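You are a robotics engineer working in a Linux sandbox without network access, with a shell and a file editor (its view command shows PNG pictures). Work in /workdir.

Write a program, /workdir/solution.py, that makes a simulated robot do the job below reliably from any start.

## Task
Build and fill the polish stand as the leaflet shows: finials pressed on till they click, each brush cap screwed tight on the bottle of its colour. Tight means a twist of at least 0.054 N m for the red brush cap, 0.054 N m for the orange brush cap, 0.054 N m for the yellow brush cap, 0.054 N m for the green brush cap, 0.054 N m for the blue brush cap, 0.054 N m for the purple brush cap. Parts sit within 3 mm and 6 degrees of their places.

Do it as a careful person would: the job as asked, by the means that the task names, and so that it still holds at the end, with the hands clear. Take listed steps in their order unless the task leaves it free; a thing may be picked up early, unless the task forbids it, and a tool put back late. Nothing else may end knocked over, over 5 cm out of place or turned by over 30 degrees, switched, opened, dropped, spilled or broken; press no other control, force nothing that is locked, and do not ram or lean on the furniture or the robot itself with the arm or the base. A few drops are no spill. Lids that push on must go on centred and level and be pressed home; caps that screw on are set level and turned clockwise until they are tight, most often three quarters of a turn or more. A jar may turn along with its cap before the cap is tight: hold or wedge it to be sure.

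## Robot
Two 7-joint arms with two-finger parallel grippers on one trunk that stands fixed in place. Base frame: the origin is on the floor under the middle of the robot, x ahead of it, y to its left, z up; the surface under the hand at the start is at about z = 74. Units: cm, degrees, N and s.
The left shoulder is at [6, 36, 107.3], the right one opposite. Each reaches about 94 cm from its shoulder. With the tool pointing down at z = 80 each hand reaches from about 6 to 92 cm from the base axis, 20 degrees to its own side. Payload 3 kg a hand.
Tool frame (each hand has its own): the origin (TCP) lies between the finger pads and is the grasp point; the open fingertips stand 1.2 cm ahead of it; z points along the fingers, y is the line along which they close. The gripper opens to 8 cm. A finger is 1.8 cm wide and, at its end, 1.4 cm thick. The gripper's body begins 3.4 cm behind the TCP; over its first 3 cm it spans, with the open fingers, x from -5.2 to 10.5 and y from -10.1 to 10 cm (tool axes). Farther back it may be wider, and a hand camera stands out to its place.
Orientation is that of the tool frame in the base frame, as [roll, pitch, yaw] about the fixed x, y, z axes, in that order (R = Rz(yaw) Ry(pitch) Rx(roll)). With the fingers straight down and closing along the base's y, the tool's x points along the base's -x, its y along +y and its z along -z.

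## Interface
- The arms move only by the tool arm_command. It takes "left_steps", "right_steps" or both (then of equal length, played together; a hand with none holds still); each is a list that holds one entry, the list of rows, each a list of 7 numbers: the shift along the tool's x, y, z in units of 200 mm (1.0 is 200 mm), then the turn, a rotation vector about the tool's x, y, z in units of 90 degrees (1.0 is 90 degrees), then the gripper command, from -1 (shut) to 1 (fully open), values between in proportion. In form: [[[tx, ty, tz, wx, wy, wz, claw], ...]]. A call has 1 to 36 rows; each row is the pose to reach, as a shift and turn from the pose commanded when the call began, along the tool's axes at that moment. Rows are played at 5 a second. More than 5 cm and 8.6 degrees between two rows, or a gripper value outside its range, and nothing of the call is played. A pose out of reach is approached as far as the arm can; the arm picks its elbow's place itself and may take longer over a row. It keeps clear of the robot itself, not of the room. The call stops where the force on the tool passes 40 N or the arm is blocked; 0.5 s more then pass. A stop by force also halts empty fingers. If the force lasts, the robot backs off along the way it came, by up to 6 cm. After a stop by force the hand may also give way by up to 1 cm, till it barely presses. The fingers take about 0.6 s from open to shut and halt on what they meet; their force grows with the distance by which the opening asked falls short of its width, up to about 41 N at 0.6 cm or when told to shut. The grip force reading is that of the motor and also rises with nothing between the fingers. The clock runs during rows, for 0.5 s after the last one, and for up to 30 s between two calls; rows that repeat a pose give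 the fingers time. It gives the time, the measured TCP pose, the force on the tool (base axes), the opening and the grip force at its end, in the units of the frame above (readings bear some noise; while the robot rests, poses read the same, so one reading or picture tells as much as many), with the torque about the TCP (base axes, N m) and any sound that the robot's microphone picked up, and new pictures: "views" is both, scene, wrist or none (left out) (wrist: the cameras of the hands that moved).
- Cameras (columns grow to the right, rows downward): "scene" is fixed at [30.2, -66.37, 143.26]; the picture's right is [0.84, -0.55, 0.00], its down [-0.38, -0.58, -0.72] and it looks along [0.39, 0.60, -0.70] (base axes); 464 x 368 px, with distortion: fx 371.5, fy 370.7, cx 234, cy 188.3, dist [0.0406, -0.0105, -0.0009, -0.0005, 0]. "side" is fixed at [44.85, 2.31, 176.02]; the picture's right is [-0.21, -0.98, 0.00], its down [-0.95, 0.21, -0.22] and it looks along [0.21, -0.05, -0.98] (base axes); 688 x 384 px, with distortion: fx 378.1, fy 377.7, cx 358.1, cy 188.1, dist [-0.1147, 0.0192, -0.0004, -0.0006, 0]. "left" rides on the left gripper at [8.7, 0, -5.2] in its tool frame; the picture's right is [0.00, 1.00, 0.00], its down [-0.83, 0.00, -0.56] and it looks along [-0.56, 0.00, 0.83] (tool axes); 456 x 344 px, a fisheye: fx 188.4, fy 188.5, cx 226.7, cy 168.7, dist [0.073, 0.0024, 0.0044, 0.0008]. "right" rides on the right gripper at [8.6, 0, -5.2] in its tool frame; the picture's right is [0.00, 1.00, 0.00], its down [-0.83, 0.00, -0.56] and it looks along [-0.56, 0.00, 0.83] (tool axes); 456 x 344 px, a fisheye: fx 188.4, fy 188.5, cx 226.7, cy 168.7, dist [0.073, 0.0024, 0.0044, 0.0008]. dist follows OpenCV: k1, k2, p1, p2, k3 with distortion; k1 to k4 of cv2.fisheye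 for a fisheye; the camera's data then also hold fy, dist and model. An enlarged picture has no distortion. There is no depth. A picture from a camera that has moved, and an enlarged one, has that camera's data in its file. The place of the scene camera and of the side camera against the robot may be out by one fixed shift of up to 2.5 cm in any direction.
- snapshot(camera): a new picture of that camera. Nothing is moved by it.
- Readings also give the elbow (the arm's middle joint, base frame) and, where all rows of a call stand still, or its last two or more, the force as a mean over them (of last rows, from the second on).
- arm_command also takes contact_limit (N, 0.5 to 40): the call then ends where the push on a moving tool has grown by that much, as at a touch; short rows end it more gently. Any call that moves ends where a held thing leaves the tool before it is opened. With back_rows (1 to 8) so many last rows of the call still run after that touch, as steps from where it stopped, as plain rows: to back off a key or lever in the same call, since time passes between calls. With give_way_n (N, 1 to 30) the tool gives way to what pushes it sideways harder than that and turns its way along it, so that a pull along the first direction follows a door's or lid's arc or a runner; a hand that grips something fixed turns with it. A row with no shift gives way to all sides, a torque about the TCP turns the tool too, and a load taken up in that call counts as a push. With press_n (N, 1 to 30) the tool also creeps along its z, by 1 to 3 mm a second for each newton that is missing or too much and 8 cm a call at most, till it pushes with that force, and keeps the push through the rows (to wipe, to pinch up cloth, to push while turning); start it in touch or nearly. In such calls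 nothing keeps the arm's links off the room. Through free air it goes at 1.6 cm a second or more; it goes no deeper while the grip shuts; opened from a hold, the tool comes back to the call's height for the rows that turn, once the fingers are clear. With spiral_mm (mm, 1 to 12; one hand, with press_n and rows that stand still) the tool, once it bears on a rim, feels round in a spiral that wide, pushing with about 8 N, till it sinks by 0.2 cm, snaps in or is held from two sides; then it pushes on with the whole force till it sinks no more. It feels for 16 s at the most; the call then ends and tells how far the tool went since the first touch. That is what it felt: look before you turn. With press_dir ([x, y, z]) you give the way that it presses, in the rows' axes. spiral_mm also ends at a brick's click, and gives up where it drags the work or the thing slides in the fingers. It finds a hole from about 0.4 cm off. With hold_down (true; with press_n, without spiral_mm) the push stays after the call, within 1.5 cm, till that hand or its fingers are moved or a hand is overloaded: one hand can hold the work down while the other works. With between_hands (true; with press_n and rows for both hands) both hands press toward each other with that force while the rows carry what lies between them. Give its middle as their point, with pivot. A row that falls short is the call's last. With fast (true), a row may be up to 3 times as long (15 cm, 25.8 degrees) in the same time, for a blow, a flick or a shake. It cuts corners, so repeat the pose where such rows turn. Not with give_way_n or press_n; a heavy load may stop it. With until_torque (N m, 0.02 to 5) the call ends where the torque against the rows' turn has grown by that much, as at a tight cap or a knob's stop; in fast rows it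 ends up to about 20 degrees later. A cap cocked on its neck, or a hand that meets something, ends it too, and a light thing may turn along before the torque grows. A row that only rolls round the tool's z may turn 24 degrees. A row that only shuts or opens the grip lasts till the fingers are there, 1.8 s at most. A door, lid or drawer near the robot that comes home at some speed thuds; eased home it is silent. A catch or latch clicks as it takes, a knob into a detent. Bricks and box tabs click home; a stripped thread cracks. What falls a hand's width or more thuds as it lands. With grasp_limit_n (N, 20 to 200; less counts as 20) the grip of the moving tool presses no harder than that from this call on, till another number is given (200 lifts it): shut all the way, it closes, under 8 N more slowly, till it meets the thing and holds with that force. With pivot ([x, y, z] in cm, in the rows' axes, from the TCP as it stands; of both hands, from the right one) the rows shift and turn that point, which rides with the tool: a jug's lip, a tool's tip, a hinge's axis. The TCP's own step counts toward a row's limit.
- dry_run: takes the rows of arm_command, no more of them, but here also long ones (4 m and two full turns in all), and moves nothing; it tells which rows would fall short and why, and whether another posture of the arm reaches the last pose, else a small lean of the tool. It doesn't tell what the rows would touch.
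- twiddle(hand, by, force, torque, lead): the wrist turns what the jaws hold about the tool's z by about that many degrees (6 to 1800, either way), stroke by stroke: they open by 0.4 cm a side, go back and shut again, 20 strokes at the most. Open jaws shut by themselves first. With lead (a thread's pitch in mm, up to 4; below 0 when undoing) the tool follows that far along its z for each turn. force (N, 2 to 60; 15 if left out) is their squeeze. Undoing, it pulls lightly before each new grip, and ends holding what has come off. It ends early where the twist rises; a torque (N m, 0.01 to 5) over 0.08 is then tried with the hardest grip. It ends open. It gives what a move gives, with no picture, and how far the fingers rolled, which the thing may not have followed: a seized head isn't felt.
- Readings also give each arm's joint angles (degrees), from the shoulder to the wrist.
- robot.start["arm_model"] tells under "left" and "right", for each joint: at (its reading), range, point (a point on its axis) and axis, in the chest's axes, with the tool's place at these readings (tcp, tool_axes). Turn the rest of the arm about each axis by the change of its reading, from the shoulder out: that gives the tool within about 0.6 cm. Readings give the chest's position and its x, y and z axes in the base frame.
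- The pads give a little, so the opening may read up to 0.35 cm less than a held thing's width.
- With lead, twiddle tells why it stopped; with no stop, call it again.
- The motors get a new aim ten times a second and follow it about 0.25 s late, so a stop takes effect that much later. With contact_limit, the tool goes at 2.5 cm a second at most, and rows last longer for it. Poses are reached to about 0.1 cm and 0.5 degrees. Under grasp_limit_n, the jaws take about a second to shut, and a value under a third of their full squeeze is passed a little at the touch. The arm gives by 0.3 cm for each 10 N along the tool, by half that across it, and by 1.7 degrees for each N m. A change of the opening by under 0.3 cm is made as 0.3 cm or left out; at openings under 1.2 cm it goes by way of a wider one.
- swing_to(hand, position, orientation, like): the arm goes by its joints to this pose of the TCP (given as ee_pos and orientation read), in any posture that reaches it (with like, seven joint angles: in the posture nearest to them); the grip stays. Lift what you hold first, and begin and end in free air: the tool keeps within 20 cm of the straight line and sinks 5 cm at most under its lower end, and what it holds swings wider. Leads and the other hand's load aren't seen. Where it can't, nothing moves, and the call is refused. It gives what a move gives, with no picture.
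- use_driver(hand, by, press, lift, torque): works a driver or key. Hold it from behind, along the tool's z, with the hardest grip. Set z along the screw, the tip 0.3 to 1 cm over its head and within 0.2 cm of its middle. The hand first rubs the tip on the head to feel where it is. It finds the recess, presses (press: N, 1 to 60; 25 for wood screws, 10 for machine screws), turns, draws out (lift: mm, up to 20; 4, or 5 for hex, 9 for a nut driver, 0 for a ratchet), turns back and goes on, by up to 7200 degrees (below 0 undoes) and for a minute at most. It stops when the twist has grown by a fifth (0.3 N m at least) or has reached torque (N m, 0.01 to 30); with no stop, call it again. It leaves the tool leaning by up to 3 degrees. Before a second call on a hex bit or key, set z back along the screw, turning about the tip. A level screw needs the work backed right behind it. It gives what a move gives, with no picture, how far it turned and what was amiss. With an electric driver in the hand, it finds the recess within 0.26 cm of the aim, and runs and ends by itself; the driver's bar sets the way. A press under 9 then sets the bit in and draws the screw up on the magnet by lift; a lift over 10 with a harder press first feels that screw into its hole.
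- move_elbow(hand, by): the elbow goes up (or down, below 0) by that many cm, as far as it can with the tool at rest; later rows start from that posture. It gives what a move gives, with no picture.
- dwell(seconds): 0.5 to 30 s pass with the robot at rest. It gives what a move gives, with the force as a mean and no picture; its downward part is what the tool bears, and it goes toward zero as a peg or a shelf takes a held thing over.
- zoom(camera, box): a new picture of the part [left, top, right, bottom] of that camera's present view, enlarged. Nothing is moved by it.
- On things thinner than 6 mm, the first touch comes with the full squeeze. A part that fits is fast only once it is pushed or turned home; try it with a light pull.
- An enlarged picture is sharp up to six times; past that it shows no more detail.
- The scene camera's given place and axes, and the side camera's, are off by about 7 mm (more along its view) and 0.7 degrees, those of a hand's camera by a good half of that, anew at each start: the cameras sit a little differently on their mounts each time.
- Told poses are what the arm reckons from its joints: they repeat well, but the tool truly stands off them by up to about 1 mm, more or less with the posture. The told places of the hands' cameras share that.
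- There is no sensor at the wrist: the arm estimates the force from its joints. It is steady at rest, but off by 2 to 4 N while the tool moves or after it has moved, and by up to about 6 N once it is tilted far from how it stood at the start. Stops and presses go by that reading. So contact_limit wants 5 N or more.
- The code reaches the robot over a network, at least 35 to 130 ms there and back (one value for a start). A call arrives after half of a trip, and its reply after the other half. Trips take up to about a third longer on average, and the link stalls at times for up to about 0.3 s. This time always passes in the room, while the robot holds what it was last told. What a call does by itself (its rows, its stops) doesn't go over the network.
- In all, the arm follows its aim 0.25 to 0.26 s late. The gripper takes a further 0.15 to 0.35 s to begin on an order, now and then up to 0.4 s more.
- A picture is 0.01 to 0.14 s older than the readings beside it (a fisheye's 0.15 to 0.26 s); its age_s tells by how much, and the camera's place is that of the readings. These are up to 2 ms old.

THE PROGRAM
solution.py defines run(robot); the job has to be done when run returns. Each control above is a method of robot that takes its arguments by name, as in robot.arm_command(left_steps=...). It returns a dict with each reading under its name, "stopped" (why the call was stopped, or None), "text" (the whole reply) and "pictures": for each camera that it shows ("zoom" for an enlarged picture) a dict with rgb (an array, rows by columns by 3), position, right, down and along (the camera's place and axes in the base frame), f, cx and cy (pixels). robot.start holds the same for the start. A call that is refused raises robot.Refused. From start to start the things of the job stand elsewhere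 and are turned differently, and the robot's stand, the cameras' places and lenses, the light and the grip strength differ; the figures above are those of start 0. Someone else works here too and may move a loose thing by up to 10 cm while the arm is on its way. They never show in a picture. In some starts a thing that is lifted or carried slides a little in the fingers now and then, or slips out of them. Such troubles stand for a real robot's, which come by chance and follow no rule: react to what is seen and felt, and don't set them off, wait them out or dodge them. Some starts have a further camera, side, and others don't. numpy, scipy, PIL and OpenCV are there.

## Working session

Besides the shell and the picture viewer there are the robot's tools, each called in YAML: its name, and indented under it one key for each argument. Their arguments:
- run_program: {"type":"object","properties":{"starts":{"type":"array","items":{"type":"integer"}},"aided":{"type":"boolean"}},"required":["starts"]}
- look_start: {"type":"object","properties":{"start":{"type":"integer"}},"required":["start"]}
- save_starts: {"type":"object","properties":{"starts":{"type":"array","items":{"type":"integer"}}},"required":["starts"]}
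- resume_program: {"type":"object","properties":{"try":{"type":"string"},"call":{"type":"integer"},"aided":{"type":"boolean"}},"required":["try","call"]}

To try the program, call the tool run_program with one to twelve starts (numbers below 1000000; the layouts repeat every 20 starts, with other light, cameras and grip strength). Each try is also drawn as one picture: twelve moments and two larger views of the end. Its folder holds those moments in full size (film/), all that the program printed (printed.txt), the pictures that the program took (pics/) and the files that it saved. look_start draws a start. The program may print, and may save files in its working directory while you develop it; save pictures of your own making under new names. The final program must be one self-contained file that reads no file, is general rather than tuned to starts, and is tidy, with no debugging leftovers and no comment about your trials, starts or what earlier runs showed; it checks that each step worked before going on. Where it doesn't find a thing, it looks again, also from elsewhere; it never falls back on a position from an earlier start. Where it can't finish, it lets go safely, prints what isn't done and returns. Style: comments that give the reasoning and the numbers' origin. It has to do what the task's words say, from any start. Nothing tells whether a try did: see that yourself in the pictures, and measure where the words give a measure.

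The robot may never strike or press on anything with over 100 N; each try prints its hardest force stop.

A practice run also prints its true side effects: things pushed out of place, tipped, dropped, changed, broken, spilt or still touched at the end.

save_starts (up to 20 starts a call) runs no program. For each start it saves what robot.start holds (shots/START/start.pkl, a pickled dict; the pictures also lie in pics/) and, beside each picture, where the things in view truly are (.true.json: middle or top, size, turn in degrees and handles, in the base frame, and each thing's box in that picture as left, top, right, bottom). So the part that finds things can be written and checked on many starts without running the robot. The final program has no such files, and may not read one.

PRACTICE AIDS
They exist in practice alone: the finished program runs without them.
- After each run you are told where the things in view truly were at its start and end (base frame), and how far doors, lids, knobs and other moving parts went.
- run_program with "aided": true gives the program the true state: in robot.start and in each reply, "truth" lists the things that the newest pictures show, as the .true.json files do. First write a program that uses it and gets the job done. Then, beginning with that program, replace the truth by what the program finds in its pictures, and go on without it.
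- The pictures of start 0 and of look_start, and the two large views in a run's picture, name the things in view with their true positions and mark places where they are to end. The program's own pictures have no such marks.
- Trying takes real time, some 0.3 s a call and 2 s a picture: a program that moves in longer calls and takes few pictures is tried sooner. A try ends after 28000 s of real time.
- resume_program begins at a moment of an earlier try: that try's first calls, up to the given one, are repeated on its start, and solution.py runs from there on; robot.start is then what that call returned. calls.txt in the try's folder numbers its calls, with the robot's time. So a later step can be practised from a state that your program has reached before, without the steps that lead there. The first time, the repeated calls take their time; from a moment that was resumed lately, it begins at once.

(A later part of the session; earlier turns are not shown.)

View /workdir/v/side_a.png

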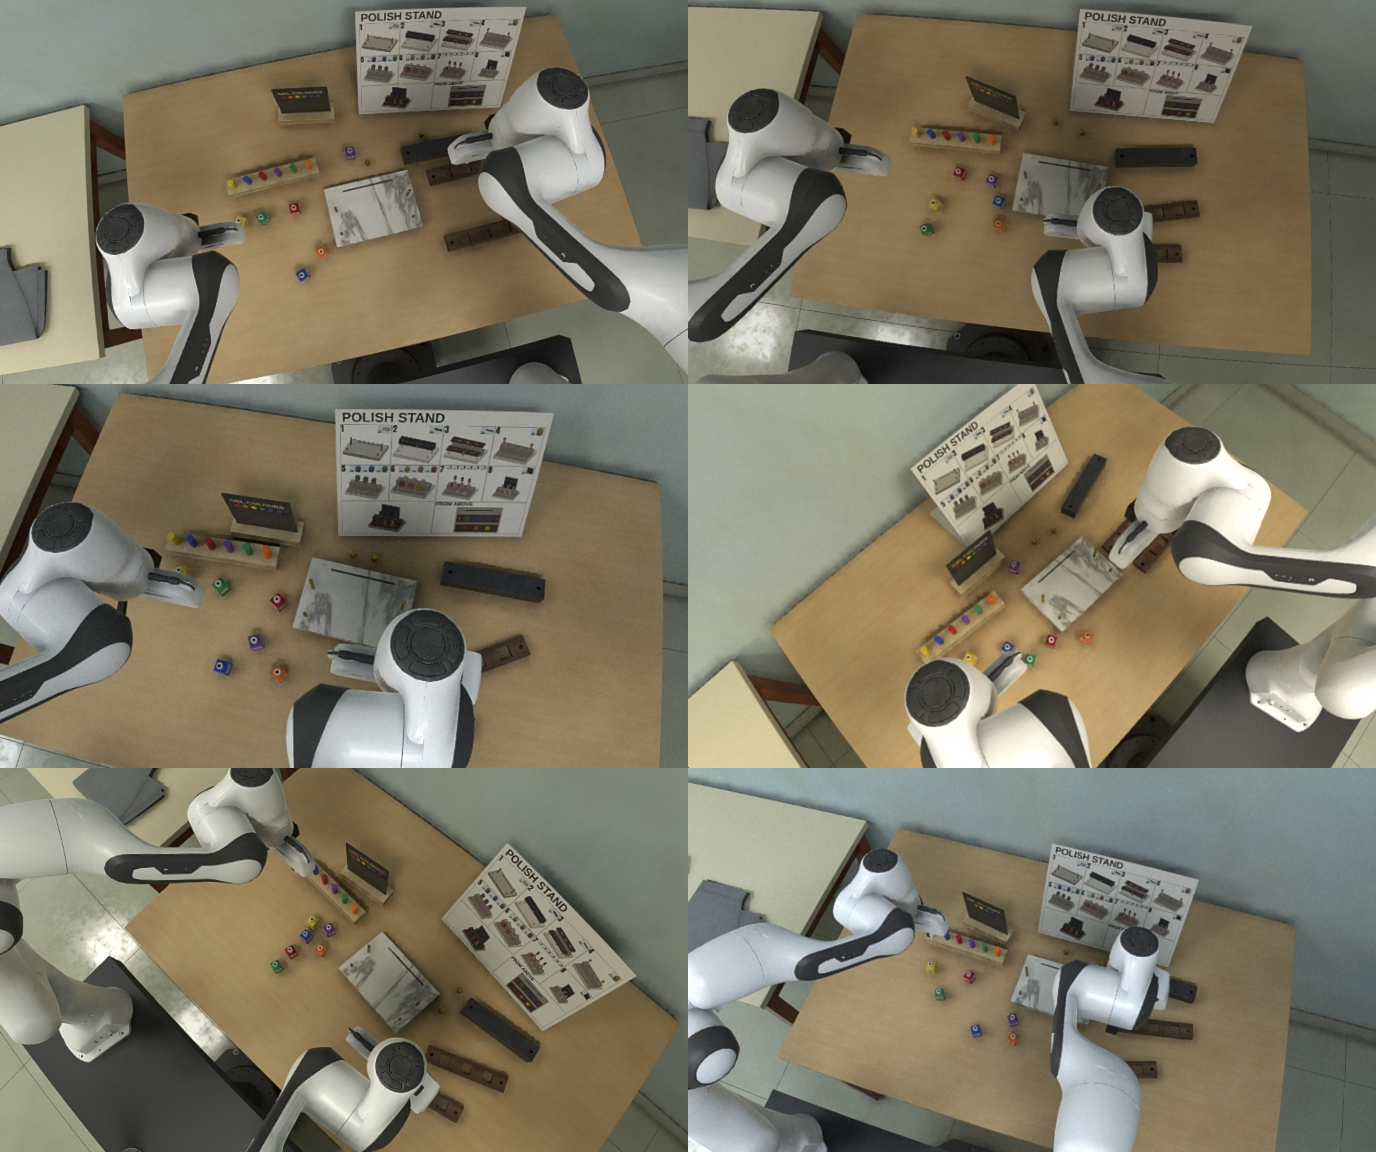

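View /workdir/v/side_b.png

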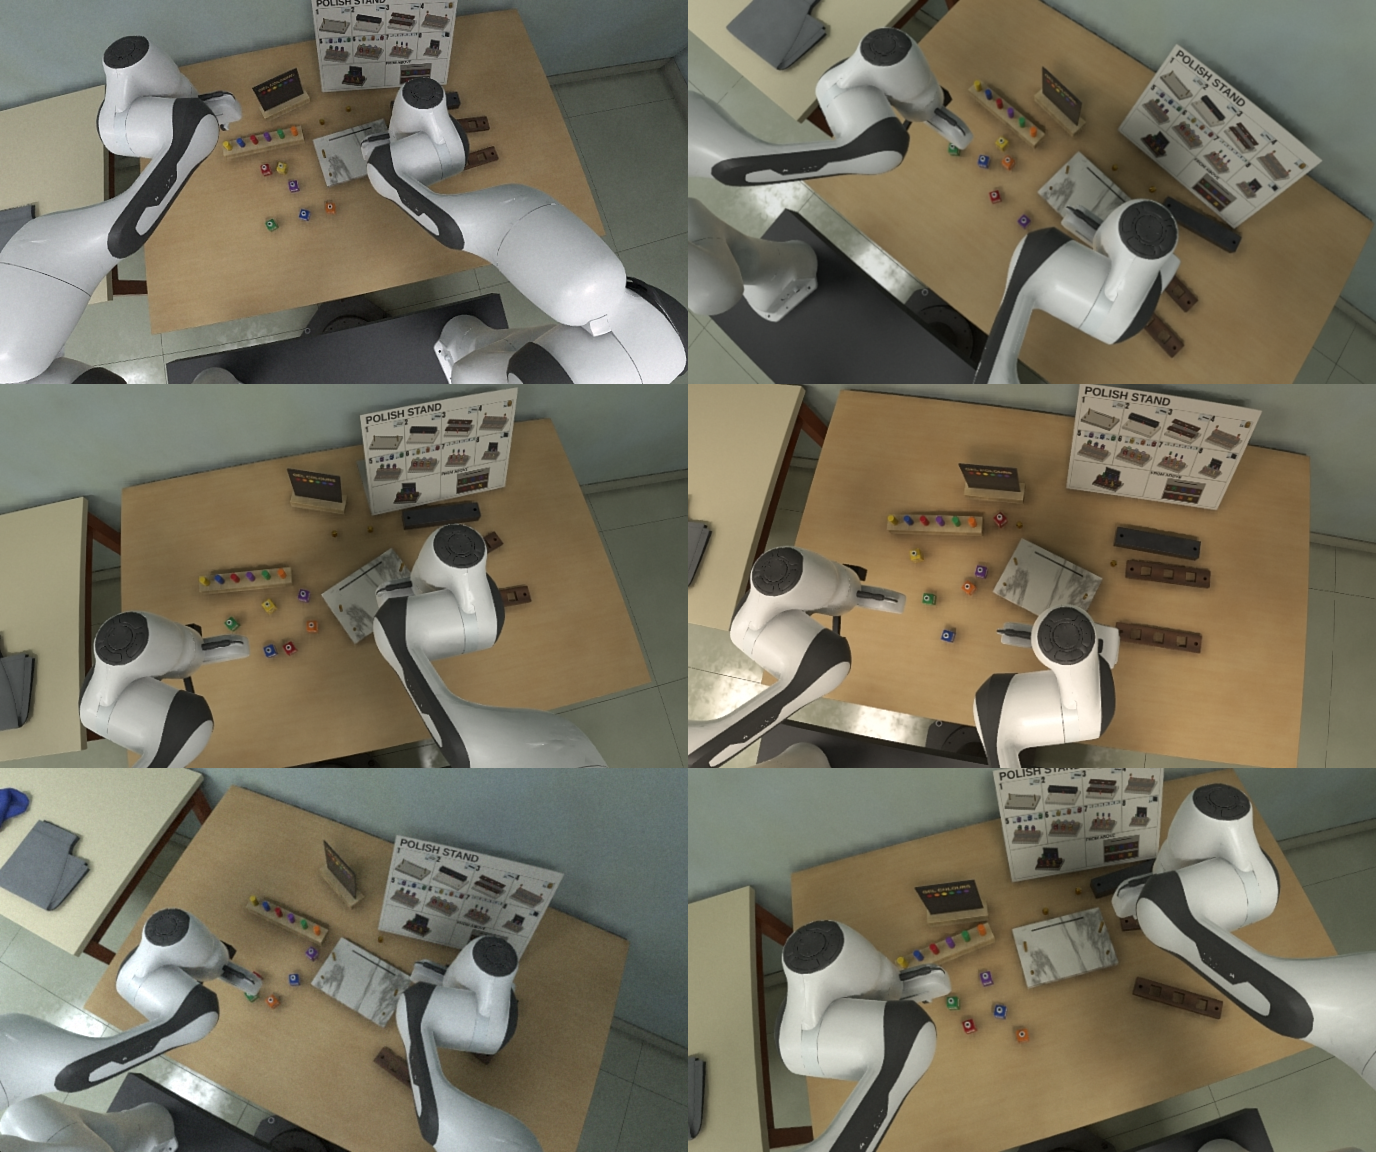

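View /workdir/v/side_c.png

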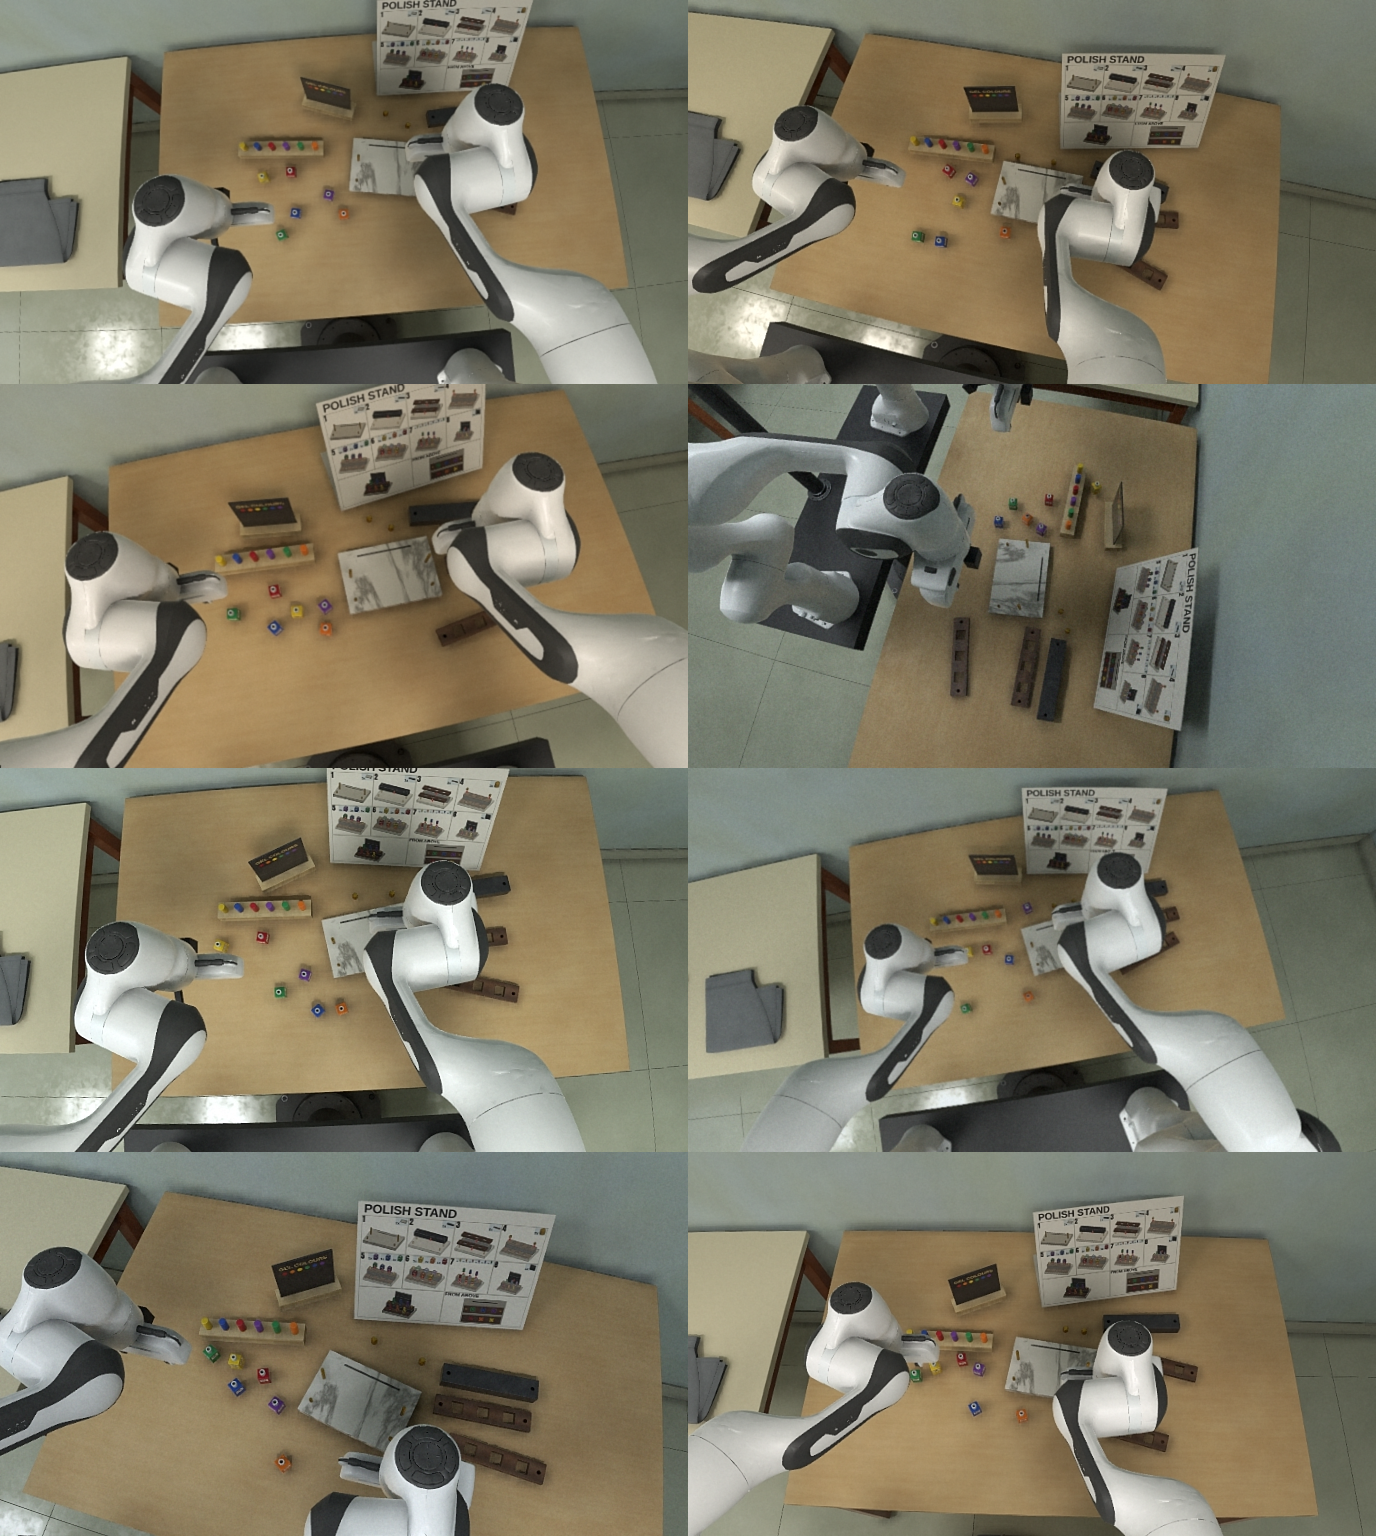

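```bash
cd /workdir; cat > tr.py <<'EOF'
import json,glob,pickle
def truth(i):
    T=[]
    for f in sorted(glob.glob(f'shots/{i}/pics/*.true.json')):
        for t in json.load(open(f))['things']:
            t=dict(t); t.pop('box',None)
            if t not in T: T.append(t)
    return T
if __name__=='__main__':
    from collections import defaultdict
    D=defaultdict(list)
    for i in range(20):
        for t in truth(i): D[t['name']].append((i,t))
    for n,L in D.items():
        print(n,len(L),set(tuple(t['size']) for i,t in L),set(tuple(t['foot_top_z']) for i,t in L))
        print('   ',' '.join(f"{i}:({t['centre'][0]:.0f},{t['centre'][1]:.0f},{t['yaw']:.0f})" for i,t in L))
    for i in range(20):
        s=pickle.load(open(f'shots/{i}/start.pkl','rb'))
        print(i,s['left_ee_pos'],s['right_ee_pos'],s['chest position'],{c:(p['rgb'].shape[:2],round(p['f'])) for c,p in s['pictures'].items()},s['pictures']['scene']['position'])
EOF
python3 tr.py
cat > solution.py <<'EOF'
import cv2, numpy as np
def run(robot):
    def sv(n,r):
        p=r['pictures']['zoom']; print(n,p['rgb'].shape,{k:v for k,v in p.items() if k!='rgb'})
        cv2.imwrite(n+'.png',p['rgb'][:,:,::-1])
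    sv('z_all',robot.zoom(camera='side',box=[330,20,560,160]))
    sv('z_a',robot.zoom(camera='side',box=[335,35,450,115]))
    sv('z_b',robot.zoom(camera='side',box=[435,35,550,115]))
    sv('z_c',robot.zoom(camera='side',box=[335,100,450,160]))
    sv('z_d',robot.zoom(camera='side',box=[425,100,540,160]))
    print([m for m in dir(robot) if not m.startswith('__')])
EOF
```

```text
marble slab 20 {(23.6, 16.0, 8.0)} {(74.0, 82.0)}
    0:(62,-5,-88) 1:(63,-17,-93) 2:(68,-20,-93) 3:(62,-17,-92) 4:(66,-17,-97) 5:(68,-19,-91) 6:(67,-17,-84) 7:(68,-18,-98) 8:(64,-28,-66) 9:(63,-18,-108) 10:(67,2,-97) 11:(68,-17,-91) 12:(67,-19,-99) 13:(68,-17,-90) 14:(64,-20,-90) 15:(61,-18,-84) 16:(64,-20,-80) 17:(63,-18,-83) 18:(64,-17,-103) 19:(64,-17,-99)
riser block 20 {(22.4, 4.6, 3.4)} {(74.0, 77.4)}
    0:(75,-28,-90) 1:(74,-42,-83) 2:(78,-48,-90) 3:(81,-43,-73) 4:(75,-48,-86) 5:(79,-48,-92) 6:(79,-42,-92) 7:(81,-45,-84) 8:(83,-52,-93) 9:(78,-45,-91) 10:(78,-29,-94) 11:(82,-41,-86) 12:(82,-42,-86) 13:(76,-43,-100) 14:(77,-40,-97) 15:(76,-45,-89) 16:(77,-47,-84) 17:(76,-46,-91) 18:(74,-45,-89) 19:(79,-44,-88)
well bar 40 {(22.4, 4.6, 1.4)} {(74.0, 75.4)}
    0:(49,-33,-88) 0:(68,-33,-88) 1:(48,-40,-85) 1:(59,-44,-77) 2:(47,-37,-93) 2:(60,-48,-60) 3:(52,-45,-87) 3:(62,-43,-87) 4:(49,-43,-78) 4:(62,-48,-71) 5:(50,-42,-74) 5:(65,-50,-81) 6:(57,-50,-85) 6:(70,-50,-94) 7:(52,-48,-101) 7:(64,-44,-102) 8:(57,-59,-92) 8:(70,-56,-71) 9:(54,-48,-91) 9:(71,-49,-89) 10:(48,-22,-102) 10:(64,-28,-103) 11:(47,-40,-123) 11:(68,-45,-100) 12:(56,-44,-109) 12:(72,-50,-81) 13:(54,-46,-110) 13:(67,-47,-83) 14:(48,-40,-81) 14:(63,-47,-92) 15:(49,-44,-78) 15:(68,-43,-89) 16:(51,-48,-105) 16:(63,-46,-87) 17:(55,-46,-71) 17:(66,-48,-84) 18:(58,-49,-97) 18:(67,-45,-89) 19:(47,-38,-106) 19:(67,-48,-104)
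colour sign 20 {(14.0, 0.4, 16.5)} {(74.4, 90.9)}
    0:(93,8,-100) 1:(83,3,-108) 2:(81,3,-89) 3:(83,-1,-91) 4:(84,7,-86) 5:(82,7,-101) 6:(89,2,-74) 7:(85,4,-100) 8:(95,-18,-111) 9:(86,-0,-87) 10:(92,20,-117) 11:(85,7,-98) 12:(88,-2,-110) 13:(90,0,-78) 14:(83,7,-97) 15:(86,5,-81) 16:(85,3,-67) 17:(90,-1,-100) 18:(88,2,-59) 19:(87,5,-67)
red polish bottle 20 {(2.6, 2.6, 4.7)} {(74.0, 78.7)}
    0:(66,16,-91) 1:(64,11,-105) 2:(65,-4,-123) 3:(54,-2,-65) 4:(54,8,-105) 5:(65,7,-103) 6:(67,11,-85) 7:(54,3,-127) 8:(54,-4,-67) 9:(78,-3,-128) 10:(55,29,-98) 11:(54,11,-86) 12:(68,11,-92) 13:(69,9,-114) 14:(65,9,-88) 15:(64,10,-86) 16:(66,9,-101) 17:(65,6,-90) 18:(64,6,-70) 19:(67,8,-77)
orange polish bottle 20 {(2.6, 2.6, 4.7)} {(74.0, 78.7)}
    0:(53,11,-63) 1:(51,-2,-100) 2:(50,-7,-122) 3:(49,-9,-83) 4:(60,3,-73) 5:(50,-12,-107) 6:(51,-6,-100) 7:(64,6,-92) 8:(58,-10,-98) 9:(59,2,-119) 10:(51,21,-113) 11:(49,-1,-95) 12:(54,-4,-89) 13:(55,-11,-85) 14:(53,-2,-107) 15:(59,2,-117) 16:(46,-11,-72) 17:(48,-5,-72) 18:(46,-4,-125) 19:(51,-10,-72)
yellow polish bottle 20 {(2.6, 2.6, 4.7)} {(74.0, 78.7)}
    0:(66,30,-117) 1:(55,16,-116) 2:(67,19,-69) 3:(66,16,-67) 4:(64,10,-86) 5:(64,19,-79) 6:(66,6,-118) 7:(67,11,-93) 8:(66,0,-61) 9:(65,17,-68) 10:(54,39,-91) 11:(67,17,-86) 12:(67,19,-74) 13:(61,4,-94) 14:(59,4,-98) 15:(79,18,-54) 16:(65,21,-112) 17:(65,12,-91) 18:(66,13,-85) 19:(64,16,-66)
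green polish bottle 20 {(2.6, 2.6, 4.7)} {(74.0, 78.7)}
    0:(66,25,-60) 1:(48,17,-62) 2:(66,9,-126) 3:(55,6,-59) 4:(48,8,-110) 5:(57,13,-72) 6:(50,12,-71) 7:(58,20,-59) 8:(63,11,-57) 9:(55,11,-86) 10:(50,28,-118) 11:(61,13,-102) 12:(50,14,-68) 13:(49,13,-83) 14:(61,20,-97) 15:(53,6,-83) 16:(51,5,-88) 17:(47,15,-75) 18:(67,20,-118) 19:(62,21,-82)
blue polish bottle 20 {(2.6, 2.6, 4.7)} {(74.0, 78.7)}
    0:(48,17,-67) 1:(57,-1,-111) 2:(49,4,-94) 3:(61,8,-76) 4:(60,8,-85) 5:(49,-1,-59) 6:(51,2,-117) 7:(60,12,-67) 8:(54,2,-77) 9:(46,4,-97) 10:(59,19,-60) 11:(56,3,-115) 12:(56,10,-102) 13:(49,6,-82) 14:(56,10,-57) 15:(50,-1,-86) 16:(46,-5,-50) 17:(60,-0,-104) 18:(60,11,-125) 19:(52,3,-59)
purple polish bottle 20 {(2.6, 2.6, 4.7)} {(74.0, 78.7)}
    0:(78,-2,-92) 1:(63,1,-112) 2:(56,-1,-63) 3:(76,-9,-63) 4:(66,5,-109) 5:(56,-10,-53) 6:(60,4,-90) 7:(54,-7,-95) 8:(67,-9,-113) 9:(64,-1,-94) 10:(68,18,-103) 11:(65,4,-91) 12:(60,0,-108) 13:(68,2,-112) 14:(59,-3,-62) 15:(64,-1,-109) 16:(56,-2,-111) 17:(76,-9,-72) 18:(58,1,-113) 19:(64,3,-107)
brass finial 40 {(1.6, 1.6, 1.9)} {(74.0, 75.9)}
    0:(75,-6,-79) 0:(80,-23,-62) 1:(80,-22,-69) 1:(82,-14,-92) 2:(79,-17,-115) 2:(79,-22,-89) 3:(77,-26,-61) 3:(79,-19,-80) 4:(69,-33,-122) 4:(77,-33,-79) 5:(82,-18,-92) 5:(81,-30,-124) 6:(80,-8,-94) 6:(83,-18,-125) 7:(80,-18,-97) 7:(82,-30,-90) 8:(84,-20,-97) 8:(84,-31,-110) 9:(78,-8,-80) 9:(72,-34,-102) 10:(81,2,-94) 10:(72,-14,-91) 11:(79,-15,-117) 11:(82,-26,-96) 12:(84,-19,-64) 12:(80,-25,-68) 13:(78,-9,-82) 13:(78,-20,-88) 14:(77,-24,-109) 14:(80,-19,-83) 15:(78,-31,-130) 15:(75,-25,-90) 16:(77,-16,-76) 16:(77,-26,-106) 17:(77,-25,-101) 17:(76,-18,-115) 18:(79,-17,-109) 18:(77,-29,-89) 19:(78,-21,-75) 19:(77,-27,-116)
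red brush cap 20 {(1.8, 1.8, 6.4)} {(74.6, 81.0)}
    0:(76,22,-87) 1:(73,15,-90) 2:(74,13,-88) 3:(74,15,-95) 4:(75,16,-95) 5:(74,13,-92) 6:(76,13,-89) 7:(75,18,-95) 8:(75,8,-95) 9:(74,16,-83) 10:(74,31,-92) 11:(75,14,-82) 12:(75,16,-94) 13:(76,12,-86) 14:(74,12,-94) 15:(72,13,-90) 16:(74,11,-91) 17:(76,13,-92) 18:(74,14,-80) 19:(72,14,-91)
orange brush cap 20 {(1.8, 1.8, 6.4)} {(74.6, 81.0)}
    0:(77,10,-87) 1:(73,3,-90) 2:(75,1,-88) 3:(73,2,-95) 4:(74,3,-95) 5:(74,1,-92) 6:(76,0,-89) 7:(74,5,-95) 8:(74,-5,-95) 9:(76,3,-83) 10:(74,19,-92) 11:(76,2,-82) 12:(74,3,-94) 13:(77,-0,-86) 14:(73,-0,-94) 15:(72,1,-90) 16:(74,-2,-91) 17:(75,1,-92) 18:(76,2,-80) 19:(72,2,-91)
yellow brush cap 20 {(1.8, 1.8, 6.4)} {(74.6, 81.0)}
    0:(76,31,-87) 1:(73,24,-90) 2:(74,22,-88) 3:(74,23,-95) 4:(76,24,-95) 5:(75,22,-92) 6:(76,21,-89) 7:(76,26,-95) 8:(75,16,-95) 9:(73,24,-83) 10:(75,40,-92) 11:(74,23,-82) 12:(76,24,-94) 13:(75,21,-86) 14:(75,20,-94) 15:(72,22,-90) 16:(74,19,-91) 17:(76,22,-92) 18:(73,22,-80) 19:(73,23,-91)
0 [57.85, 32.49, 100.47] [63.41, -28.6, 104.76] [0.01, -0.01, 107.31] {'scene': ((368, 464), 372), 'right': ((344, 456), 188), 'left': ((344, 456), 188), 'side': ((384, 688), 378)} [ 30.2  -66.37 143.26]
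1 [54.63, 24.43, 109.6] [48.29, -24.39, 101.19] [-0.01, 0.01, 107.3] {'scene': ((368, 464), 494), 'right': ((344, 456), 188), 'left': ((344, 456), 188), 'side': ((384, 688), 415)} [ 91.03  67.17 183.67]
2 [57.04, 12.38, 99.51] [50.79, -30.06, 104.78] [0.01, 0.0, 107.31] {'scene': ((368, 464), 353), 'right': ((344, 456), 188), 'left': ((344, 456), 188), 'side': ((384, 688), 491)} [ 61.16 -87.44 147.55]
3 [51.03, 19.43, 106.79] [51.22, -24.0, 108.16] [-0.03, 0.0, 107.3] {'scene': ((368, 464), 397), 'right': ((344, 456), 188), 'left': ((344, 456), 188), 'side': ((384, 688), 390)} [ 21.58 -86.19 135.72]
4 [66.4, 18.17, 101.08] [47.19, -30.99, 98.65] [-0.0, 0.01, 107.33] {'scene': ((368, 464), 389), 'right': ((344, 456), 188), 'left': ((344, 456), 188), 'side': ((384, 688), 402)} [ 88.61  55.15 138.93]
5 [62.61, 16.96, 103.96] [58.06, -36.2, 106.41] [0.0, 0.0, 107.29] {'scene': ((368, 464), 395), 'right': ((344, 456), 188), 'left': ((344, 456), 188), 'side': ((384, 688), 491)} [ 14.37 -78.28 144.78]
6 [66.67, 16.94, 109.55] [56.2, -26.39, 98.92] [-0.01, 0.01, 107.3] {'scene': ((368, 464), 460), 'right': ((344, 456), 188), 'left': ((344, 456), 188), 'side': ((384, 688), 353)} [  0.56 -67.89 142.87]
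7 [55.85, 15.66, 104.55] [55.01, -27.72, 108.59] [0.01, 0.01, 107.3] {'scene': ((368, 464), 372), 'right': ((344, 456), 188), 'left': ((344, 456), 188), 'side': ((384, 688), 408)} [ 23.95 -85.   138.65]
8 [51.32, 9.03, 103.09] [55.65, -35.58, 102.16] [0.0, -0.02, 107.3] {'scene': ((368, 464), 413), 'right': ((344, 456), 188), 'left': ((344, 456), 188), 'side': ((384, 688), 390)} [ 98.94  41.54 143.11]
9 [50.18, 16.24, 103.27] [47.87, -22.63, 105.25] [-0.01, -0.01, 107.31] {'scene': ((368, 464), 358), 'right': ((344, 456), 188), 'left': ((344, 456), 188), 'side': ((384, 688), 428)} [ 52.72 -91.16 147.5 ]
10 [49.77, 27.24, 99.0] [66.2, -20.09, 99.09] [-0.01, 0.0, 107.29] {'scene': ((368, 464), 394), 'right': ((344, 456), 188), 'left': ((344, 456), 188), 'side': ((384, 688), 390)} [ 78.75  53.32 162.42]
11 [54.92, 17.62, 104.82] [59.16, -31.93, 106.65] [0.01, 0.0, 107.3] {'scene': ((368, 464), 434), 'right': ((344, 456), 188), 'left': ((344, 456), 188), 'side': ((384, 688), 408)} [101.39  16.31 163.06]
12 [51.26, 18.52, 109.15] [61.66, -27.83, 107.78] [-0.01, 0.0, 107.3] {'scene': ((368, 464), 494), 'right': ((344, 456), 188), 'left': ((344, 456), 188), 'side': ((384, 688), 374)} [  29.71 -125.41  153.93]
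13 [56.79, 18.14, 102.19] [60.16, -34.73, 99.84] [0.0, -0.0, 107.3] {'scene': ((368, 464), 432), 'right': ((344, 456), 188), 'left': ((344, 456), 188), 'side': ((384, 688), 395)} [101.66  41.61 149.24]
14 [59.47, 22.46, 101.38] [59.99, -35.56, 100.68] [0.0, 0.0, 107.3] {'scene': ((368, 464), 366), 'right': ((344, 456), 188), 'left': ((344, 456), 188), 'side': ((384, 688), 406)} [ 84.72 -89.02 134.58]
15 [53.86, 14.24, 109.2] [52.63, -26.54, 109.06] [0.01, 0.0, 107.31] {'scene': ((368, 464), 387), 'right': ((344, 456), 188), 'left': ((344, 456), 188), 'side': ((384, 688), 345)} [  4.99 -67.32 141.37]
16 [53.66, 14.51, 107.01] [61.53, -28.55, 101.53] [-0.0, 0.0, 107.29] {'scene': ((368, 464), 437), 'right': ((344, 456), 188), 'left': ((344, 456), 188), 'side': ((384, 688), 408)} [ 93.09  26.64 163.01]
17 [57.82, 17.36, 98.78] [59.97, -24.28, 108.28] [-0.01, -0.0, 107.28] {'scene': ((368, 464), 494), 'right': ((344, 456), 188), 'left': ((344, 456), 188), 'side': ((384, 688), 343)} [  -8.05 -108.93  156.29]
18 [55.97, 20.06, 103.0] [44.98, -28.36, 99.25] [-0.02, 0.0, 107.29] {'scene': ((368, 464), 494), 'right': ((344, 456), 188), 'left': ((344, 456), 188), 'side': ((384, 688), 457)} [  23.61 -138.5   193.73]
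19 [53.5, 16.14, 107.51] [47.6, -29.24, 106.79] [0.01, 0.01, 107.3] {'scene': ((368, 464), 375), 'right': ((344, 456), 188), 'left': ((344, 456), 188), 'side': ((384, 688), 491)} [ 42.45 -90.01 137.15]
```

run_program:
  starts: [2]

```text
start 2: the program ran to its end; ended at 0 s after 5 calls; force stops 0; side effects: none; picture: runs/002_start2/film.png
truly, at the start (base frame, cm): marble slab middle [67.9, -20.0, 78.0], turned -93.0 degrees; riser block middle [78.4, -48.5, 75.7], turned -90.0 degrees; well bar middle [47.4, -37.0, 74.7], turned -93.0 degrees; well bar middle [60.5, -47.7, 74.7], turned -60.0 degrees; colour sign middle [81.3, 2.8, 82.6], turned -89.0 degrees; red polish bottle middle [65.1, -3.7, 76.3], turned -123.0 degrees; orange polish bottle middle [50.3, -7.4, 76.3], turned -122.0 degrees; yellow polish bottle middle [67.2, 18.8, 76.3], turned -69.0 degrees; green polish bottle middle [66.0, 9.4, 76.3], turned -126.0 degrees; blue polish bottle middle [49.2, 4.4, 76.3], turned -94.0 degrees; purple polish bottle middle [55.7, -1.2, 76.3], turned -63.0 degrees; brass finial middle [79.1, -17.2, 74.9], turned -115.0 degrees; brass finial middle [79.3, -22.1, 74.9], turned -89.0 degrees; red brush cap middle [74.2, 13.4, 77.8], turned -88.0 degrees; orange brush cap middle [74.6, 0.8, 77.8], turned -88.0 degrees; yellow brush cap middle [73.8, 21.8, 77.8], turned -88.0 degrees
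truly, at the end (base frame, cm): marble slab middle [67.9, -20.0, 78.0], turned -93.0 degrees; riser block middle [78.4, -48.5, 75.7], turned -90.0 degrees; well bar middle [47.4, -37.0, 74.7], turned -93.0 degrees; well bar middle [60.5, -47.7, 74.7], turned -60.0 degrees; colour sign middle [81.3, 2.8, 82.6], turned -89.0 degrees; red polish bottle middle [65.1, -3.7, 76.3], turned -123.0 degrees; orange polish bottle middle [50.3, -7.4, 76.3], turned -122.0 degrees; yellow polish bottle middle [67.2, 18.8, 76.3], turned -69.0 degrees; green polish bottle middle [66.0, 9.4, 76.3], turned -126.0 degrees; blue polish bottle middle [49.2, 4.4, 76.3], turned -94.0 degrees; purple polish bottle middle [55.7, -1.2, 76.3], turned -63.0 degrees; brass finial middle [79.1, -17.2, 74.9], turned -115.0 degrees; brass finial middle [79.3, -22.1, 74.9], turned -89.0 degrees; red brush cap middle [74.2, 13.4, 77.8], turned -88.0 degrees; orange brush cap middle [74.6, 0.8, 77.8], turned -88.0 degrees; yellow brush cap middle [73.8, 21.8, 77.8], turned -88.0 degrees
z_all (382, 688, 3) {'position': array([ 40.86, -25.3 , 177.13]), 'right': array([ 0.1909, -0.9816,  0.    ]), 'down': array([-0.9317, -0.1812, -0.3148]), 'along': array([ 0.3091,  0.0601, -0.9491]), 'f': 1284.7, 'cx': 107.4, 'cy': 455.8, 'age_s': 0.022}
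z_a (382, 688, 3) {'position': array([ 40.86, -25.3 , 177.13]), 'right': array([ 0.1909, -0.9816,  0.    ]), 'down': array([-0.9317, -0.1812, -0.3148]), 'along': array([ 0.3091,  0.0601, -0.9491]), 'f': 2280.2, 'cx': 181.1, 'cy': 723.0, 'age_s': 0.048}
z_b (382, 688, 3) {'position': array([ 40.86, -25.3 , 177.13]), 'right': array([ 0.1909, -0.9816,  0.    ]), 'down': array([-0.9317, -0.1812, -0.3148]), 'along': array([ 0.3091,  0.0601, -0.9491]), 'f': 2223.7, 'cx': -279.6, 'cy': 715.4, 'age_s': 0.028}
z_c (382, 688, 3) {'position': array([ 40.86, -25.3 , 177.13]), 'right': array([ 0.1909, -0.9816,  0.    ]), 'down': array([-0.9317, -0.1812, -0.3148]), 'along': array([ 0.3091,  0.0601, -0.9491]), 'f': 2914.2, 'cx': 137.4, 'cy': 538.5, 'age_s': 0.032}
z_d (382, 688, 3) {'position': array([ 40.86, -25.3 , 177.13]), 'right': array([ 0.1909, -0.9816,  0.    ]), 'down': array([-0.9317, -0.1812, -0.3148]), 'along': array([ 0.3091,  0.0601, -0.9491]), 'f': 2847.3, 'cx': -389.4, 'cy': 534.0, 'age_s': 0.035}
['Refused', '_answer', '_n', 'start']
```

```bash
cd /workdir; ls -R runs/002_start2 | head -40; cd runs/002_start2; python3 -c "
import cv2,numpy as np
ims=[cv2.imread(f'z_{c}.png') for c in 'abcd']
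cv2.imwrite('/workdir/v/a.png',np.vstack([np.hstack(ims[:2]),np.hstack(ims[2:])]))"
```

```text
runs/002_start2:
calls.txt
film
film.png
pics
printed.txt
solution.py
z_a.png
z_all.png
z_b.png
z_c.png
z_d.png

runs/002_start2/film:
00_0s.png
01_0s.png
02_0s.png
03_0s.png
04_0s.png
05_0s.png
06_0s.png
07_0s.png
08_0s.png
09_0s.png
10_0s.png
11_0s.png

runs/002_start2/pics:
000_left.json
000_left.png
000_right.json
000_right.png
000_scene.json
000_scene.png
000_side.json
000_side.png
001_zoom.json
001_zoom.png
002_zoom.json
002_zoom.png
```

View /workdir/v/a.png

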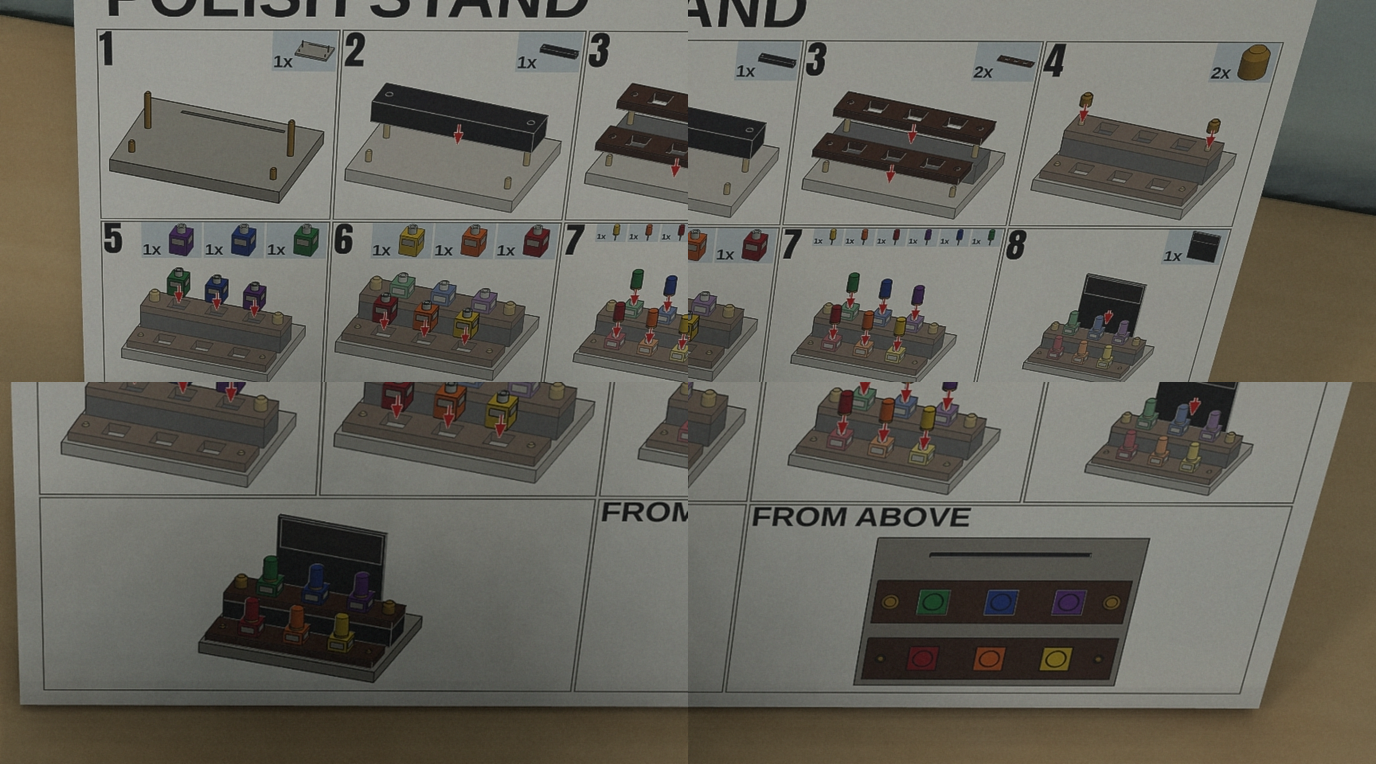

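```bash
cd /workdir; mkdir -p dev; cat > dev/base0.py <<'EOF'
import math, pickle, json
import cv2, numpy as np
from scipy.spatial.transform import Rotation as Rot

def pose(p, R):
    T=np.eye(4); T[:3,:3]=R; T[:3,3]=p; return T
def inv(T):
    return pose(-T[:3,:3].T@T[:3,3], T[:3,:3].T)
def rot(axis,deg): return Rot.from_euler(axis,deg,degrees=True).as_matrix()
DOWN=np.diag([-1.,1,-1])
def down(yaw=0,tilt=0,roll=0):
    "tilt>0: fingers point away from the camera side (ahead)"
    return rot('z',yaw)@rot('y',-tilt)@rot('x',roll)@DOWN
class Bot:
    def __init__(s,robot):
        s.r=robot; s.last=robot.start; s.claw={'left':1.,'right':1.}; s.n=0; s.log=[]
    def T(s,h):
        return pose(s.last[h+'_ee_pos'],Rot.from_euler('xyz',s.last[h+'_orientation'],degrees=True).as_matrix())
    def call(s,name,**k):
        r=getattr(s.r,name)(**k)
        if 'left_ee_pos' in r and 'right_ee_pos' in r: s.last=r
        else: s.last={**s.last,**r}
        return r
    def go(s,h,T,step=4.,turn=8.,hold=1,claw=None,**k):
        if claw is not None: s.claw[h]=claw
        D=inv(s.T(h))@T; t=D[:3,3]; w=Rot.from_matrix(D[:3,:3]).as_rotvec(degrees=True)
        n=max(1,int(math.ceil(max(np.linalg.norm(t)/step,np.linalg.norm(w)/turn))))
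        assert n+hold<=36
        rows=[[*(t*f/20),*(w*f/90),s.claw[h]] for f in [min(1,(i+1)/n) for i in range(n+hold)]]
        r=s.call('arm_command',**{h+'_steps':[[[float(x) for x in q] for q in rows]]},**k)
        if r['stopped']: print('STOP',r['stopped'])
        return r
    def shot(s,name,h,box=None):
        r=s.r.zoom(camera=h,box=[float(b) for b in box]) if box is not None else s.r.snapshot(camera=h)
        p=r['pictures']['zoom' if box is not None else h]
        p=dict(p); p['tool']=s.T(h) if h in s.claw else None; p['last']={k:v for k,v in s.last.items() if k not in('pictures','arm_model')}; p['box']=box
        pickle.dump(p,open(name+'.pkl','wb')); cv2.imwrite(name+'.png',p['rgb'][:,:,::-1])
        return p
def project(p,X):
    X=np.atleast_2d(X); A=np.array([p['right'],p['down'],p['along']]); c=(X-p['position'])@A.T
    if p.get('model')=='fisheye':
        r=np.hypot(c[:,0],c[:,1])+1e-12; th=np.arctan2(r,c[:,2]); k=p['dist']
        d=th*(1+k[0]*th**2+k[1]*th**4+k[2]*th**6+k[3]*th**8); x,y=c[:,0]*d/r,c[:,1]*d/r
    else:
        x,y=c[:,0]/c[:,2],c[:,1]/c[:,2]
        if p.get('model')=='radial':
            k=p['dist']; r2=x*x+y*y; g=1+k[0]*r2+k[1]*r2**2
            x,y=x*g+2*k[2]*x*y+k[3]*(r2+2*x*x),y*g+k[2]*(r2+2*y*y)+2*k[3]*x*y
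    return np.c_[p['f']*x+p['cx'],p.get('fy',p['f'])*y+p['cy']]
EOF
cat > dev/e1.py <<'EOF'
def run(robot):
    b=Bot(robot)
    print(json.dumps(robot.start['truth'])[:1500])
    def look(name,h,tgt,dist,yaw,tilt,half=None):
        R=down(yaw,tilt); along=R@np.array([-.56,0,.83]); cam=np.array(tgt)-along*dist
        T=pose(cam-R@np.array([8.7,0,-5.2]),R)
        r=b.go(h,T); print(name,T[:3,3].round(1),b.T(h)[:3,3],b.last[h+'_orientation'],b.last[h+'_joint angles'])
        if half is None: return b.shot(name,h)
        p=b.shot(name,h,[226.7-half*1.3256,168.7-half,226.7+half*1.3256,168.7+half])
        print({k:v for k,v in p.items() if k not in('rgb','tool','last')},p['rgb'].shape)
    look('slab0','right',[68,-20,77],26,0,0)
    look('slab1','right',[68,-20,77],26,0,0,85)
    look('slab2','right',[70,-10,78],22,0,0,40)
    look('fin','right',[79.2,-19.6,75],22,0,0,32)
    look('bar','right',[47.4,-37,75],18,0,-25,100)
    look('bar2','right',[47.8,-29,75],18,0,-25,35)
    look('riser','right',[78.4,-40,77],20,0,0,35)
    look('bot','left',[65.1,-3.7,76.3],21,0,10,32)
    look('rack','left',[74.4,6,77],25,0,15,50)
    look('sign','left',[81.3,2.8,82],28,0,25,80)
    b.shot('tips','left',[130,200,330,344])
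    b.go('left',b.T('left'),claw=-1,hold=5)
    b.shot('tips2','left',[170,200,290,290])
    b.shot('tips3','left')
    b.shot('scene','scene')
    print(b.last['text'])
EOF
cat dev/base0.py dev/e1.py > solution.py
```

```text
(no output)
```

run_program:
  starts: [2]
  aided: true

```text
start 2: the program ran to its end; ended at 20 s after 25 calls; force stops 0; side effects: none; picture: runs/003_start2/film.png
truly, at the start (base frame, cm): marble slab middle [67.9, -20.0, 78.0], turned -93.0 degrees; riser block middle [78.4, -48.5, 75.7], turned -90.0 degrees; well bar middle [47.4, -37.0, 74.7], turned -93.0 degrees; well bar middle [60.5, -47.7, 74.7], turned -60.0 degrees; colour sign middle [81.3, 2.8, 82.6], turned -89.0 degrees; red polish bottle middle [65.1, -3.7, 76.3], turned -123.0 degrees; orange polish bottle middle [50.3, -7.4, 76.3], turned -122.0 degrees; yellow polish bottle middle [67.2, 18.8, 76.3], turned -69.0 degrees; green polish bottle middle [66.0, 9.4, 76.3], turned -126.0 degrees; blue polish bottle middle [49.2, 4.4, 76.3], turned -94.0 degrees; purple polish bottle middle [55.7, -1.2, 76.3], turned -63.0 degrees; brass finial middle [79.1, -17.2, 74.9], turned -115.0 degrees; brass finial middle [79.3, -22.1, 74.9], turned -89.0 degrees; red brush cap middle [74.2, 13.4, 77.8], turned -88.0 degrees; orange brush cap middle [74.6, 0.8, 77.8], turned -88.0 degrees; yellow brush cap middle [73.8, 21.8, 77.8], turned -88.0 degrees
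truly, at the end (base frame, cm): marble slab middle [67.9, -20.0, 78.0], turned -93.0 degrees; riser block middle [78.4, -48.5, 75.7], turned -90.0 degrees; well bar middle [47.4, -37.0, 74.7], turned -93.0 degrees; well bar middle [60.5, -47.7, 74.7], turned -60.0 degrees; colour sign middle [81.3, 2.8, 82.6], turned -89.0 degrees; red polish bottle middle [65.1, -3.7, 76.3], turned -123.0 degrees; orange polish bottle middle [50.3, -7.4, 76.3], turned -122.0 degrees; yellow polish bottle middle [67.2, 18.8, 76.3], turned -69.0 degrees; green polish bottle middle [66.0, 9.4, 76.3], turned -126.0 degrees; blue polish bottle middle [49.2, 4.4, 76.3], turned -94.0 degrees; purple polish bottle middle [55.7, -1.2, 76.3], turned -63.0 degrees; brass finial middle [79.1, -17.2, 74.9], turned -115.0 degrees; brass finial middle [79.3, -22.1, 74.9], turned -89.0 degrees; red brush cap middle [74.2, 13.4, 77.8], turned -88.0 degrees; orange brush cap middle [74.6, 0.8, 77.8], turned -88.0 degrees; yellow brush cap middle [73.8, 21.8, 77.8], turned -88.0 degrees
, 273.096, 203.7]} (456, 456, 3)
riser [ 75.9 -40.   88.4] [ 75.89 -40.04  88.52] [-180.0, 0.0, -179.7] [-6.3, 38.6, 3.6, 90.4, -2.9, 51.2, -2.0]
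{'position': array([ 67.18, -40.03,  93.64]), 'right': array([-4.9e-03,  1.0e+00,  9.0e-04]), 'down': array([0.8269, 0.0035, 0.5624]), 'along': array([ 0.5624,  0.0034, -0.8269]), 'f': 903.1, 'cx': 227.8, 'cy': 227.8, 'age_s': 0.177, 'box': [180.304, 133.7, 273.096, 203.7]} (456, 456, 3)
bot [60.  -3.7 87.8] [59.97 -3.73 87.78] [179.9, 9.8, -179.9] [33.3, 31.7, 4.1, 105.9, -14.0, 35.5, 47.6]
{'position': array([50.53, -3.73, 91.34]), 'right': array([-0.0019,  1.    ,  0.0026]), 'down': array([ 7.189e-01, -4.000e-04,  6.951e-01]), 'along': array([ 0.6951,  0.0032, -0.7189]), 'f': 991.1, 'cx': 227.8, 'cy': 227.8, 'age_s': 0.187, 'box': [184.2808, 136.7, 269.1192, 200.7]} (456, 456, 3)
rack [65.3  6.  90.6] [65.22  6.02 90.71] [-180.0, 15.1, -180.0] [26.1, 26.3, 1.3, 111.8, -15.2, 29.3, 39.6]
{'position': array([55.47,  6.03, 93.4 ]), 'right': array([1.1e-03, 1.0e+00, 4.0e-04]), 'down': array([ 0.6522, -0.0011,  0.7581]), 'along': array([ 7.581e-01, -6.000e-04, -6.522e-01]), 'f': 614.7, 'cx': 227.8, 'cy': 227.8, 'age_s': 0.189, 'box': [160.42, 118.69999999999999, 292.98, 218.7]} (456, 456, 3)
sign [67.3  2.8 95.4] [67.36  2.81 95.39] [-179.7, 25.1, -179.9] [32.8, 25.2, -4.1, 108.9, -23.8, 25.6, 49.1]
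{'position': array([57.3 ,  2.83, 96.32]), 'right': array([ 0.0015,  1.    , -0.0038]), 'down': array([0.5096, 0.0026, 0.8604]), 'along': array([ 0.8604, -0.0033, -0.5096]), 'f': 352.3, 'cx': 227.8, 'cy': 227.8, 'age_s': 0.161, 'box': [120.652, 88.69999999999999, 332.748, 248.7]} (456, 456, 3)
time_s: 19.7
left_ee_pos: [67.37, 2.81, 95.4]
left_orientation: [-179.7, 25.2, -179.9]
left_contact_force: [-1.4, -0.3, -1.2]
left_mean force: [-1.42, -0.35, -1.23]
left_ft_torque: [-0.12, 0.02, -0.03]
left_finger_gap: 0.0
left_grip_force: 17.8
left_joint angles: [32.8, 25.2, -4.1, 108.9, -23.8, 25.6, 49.1]
left_elbow: [23.89, 25.2, 132.38]
right_ee_pos: [75.86, -39.98, 88.49]
right_orientation: [-180.0, 0.0, -179.7]
right_contact_force: [-0.8, 0.9, 0.3]
right_mean force: [-0.85, 0.94, 0.34]
right_ft_torque: [-0.05, -0.12, 0.07]
right_finger_gap: 8.0
right_grip_force: 0.1
right_joint angles: [-6.2, 38.5, 3.6, 90.5, -2.9, 51.1, -1.9]
right_elbow: [32.01, -38.32, 126.88]
left joints allow a turn about the tool's z of: [280.0, -120.0]
chest position: [0.01, 0.0, 107.31]
chest axes: [[1.0, 0.0, 0.0], [0.0, 1.0, 0.0], [0.0, 0.0, 1.0]]
```

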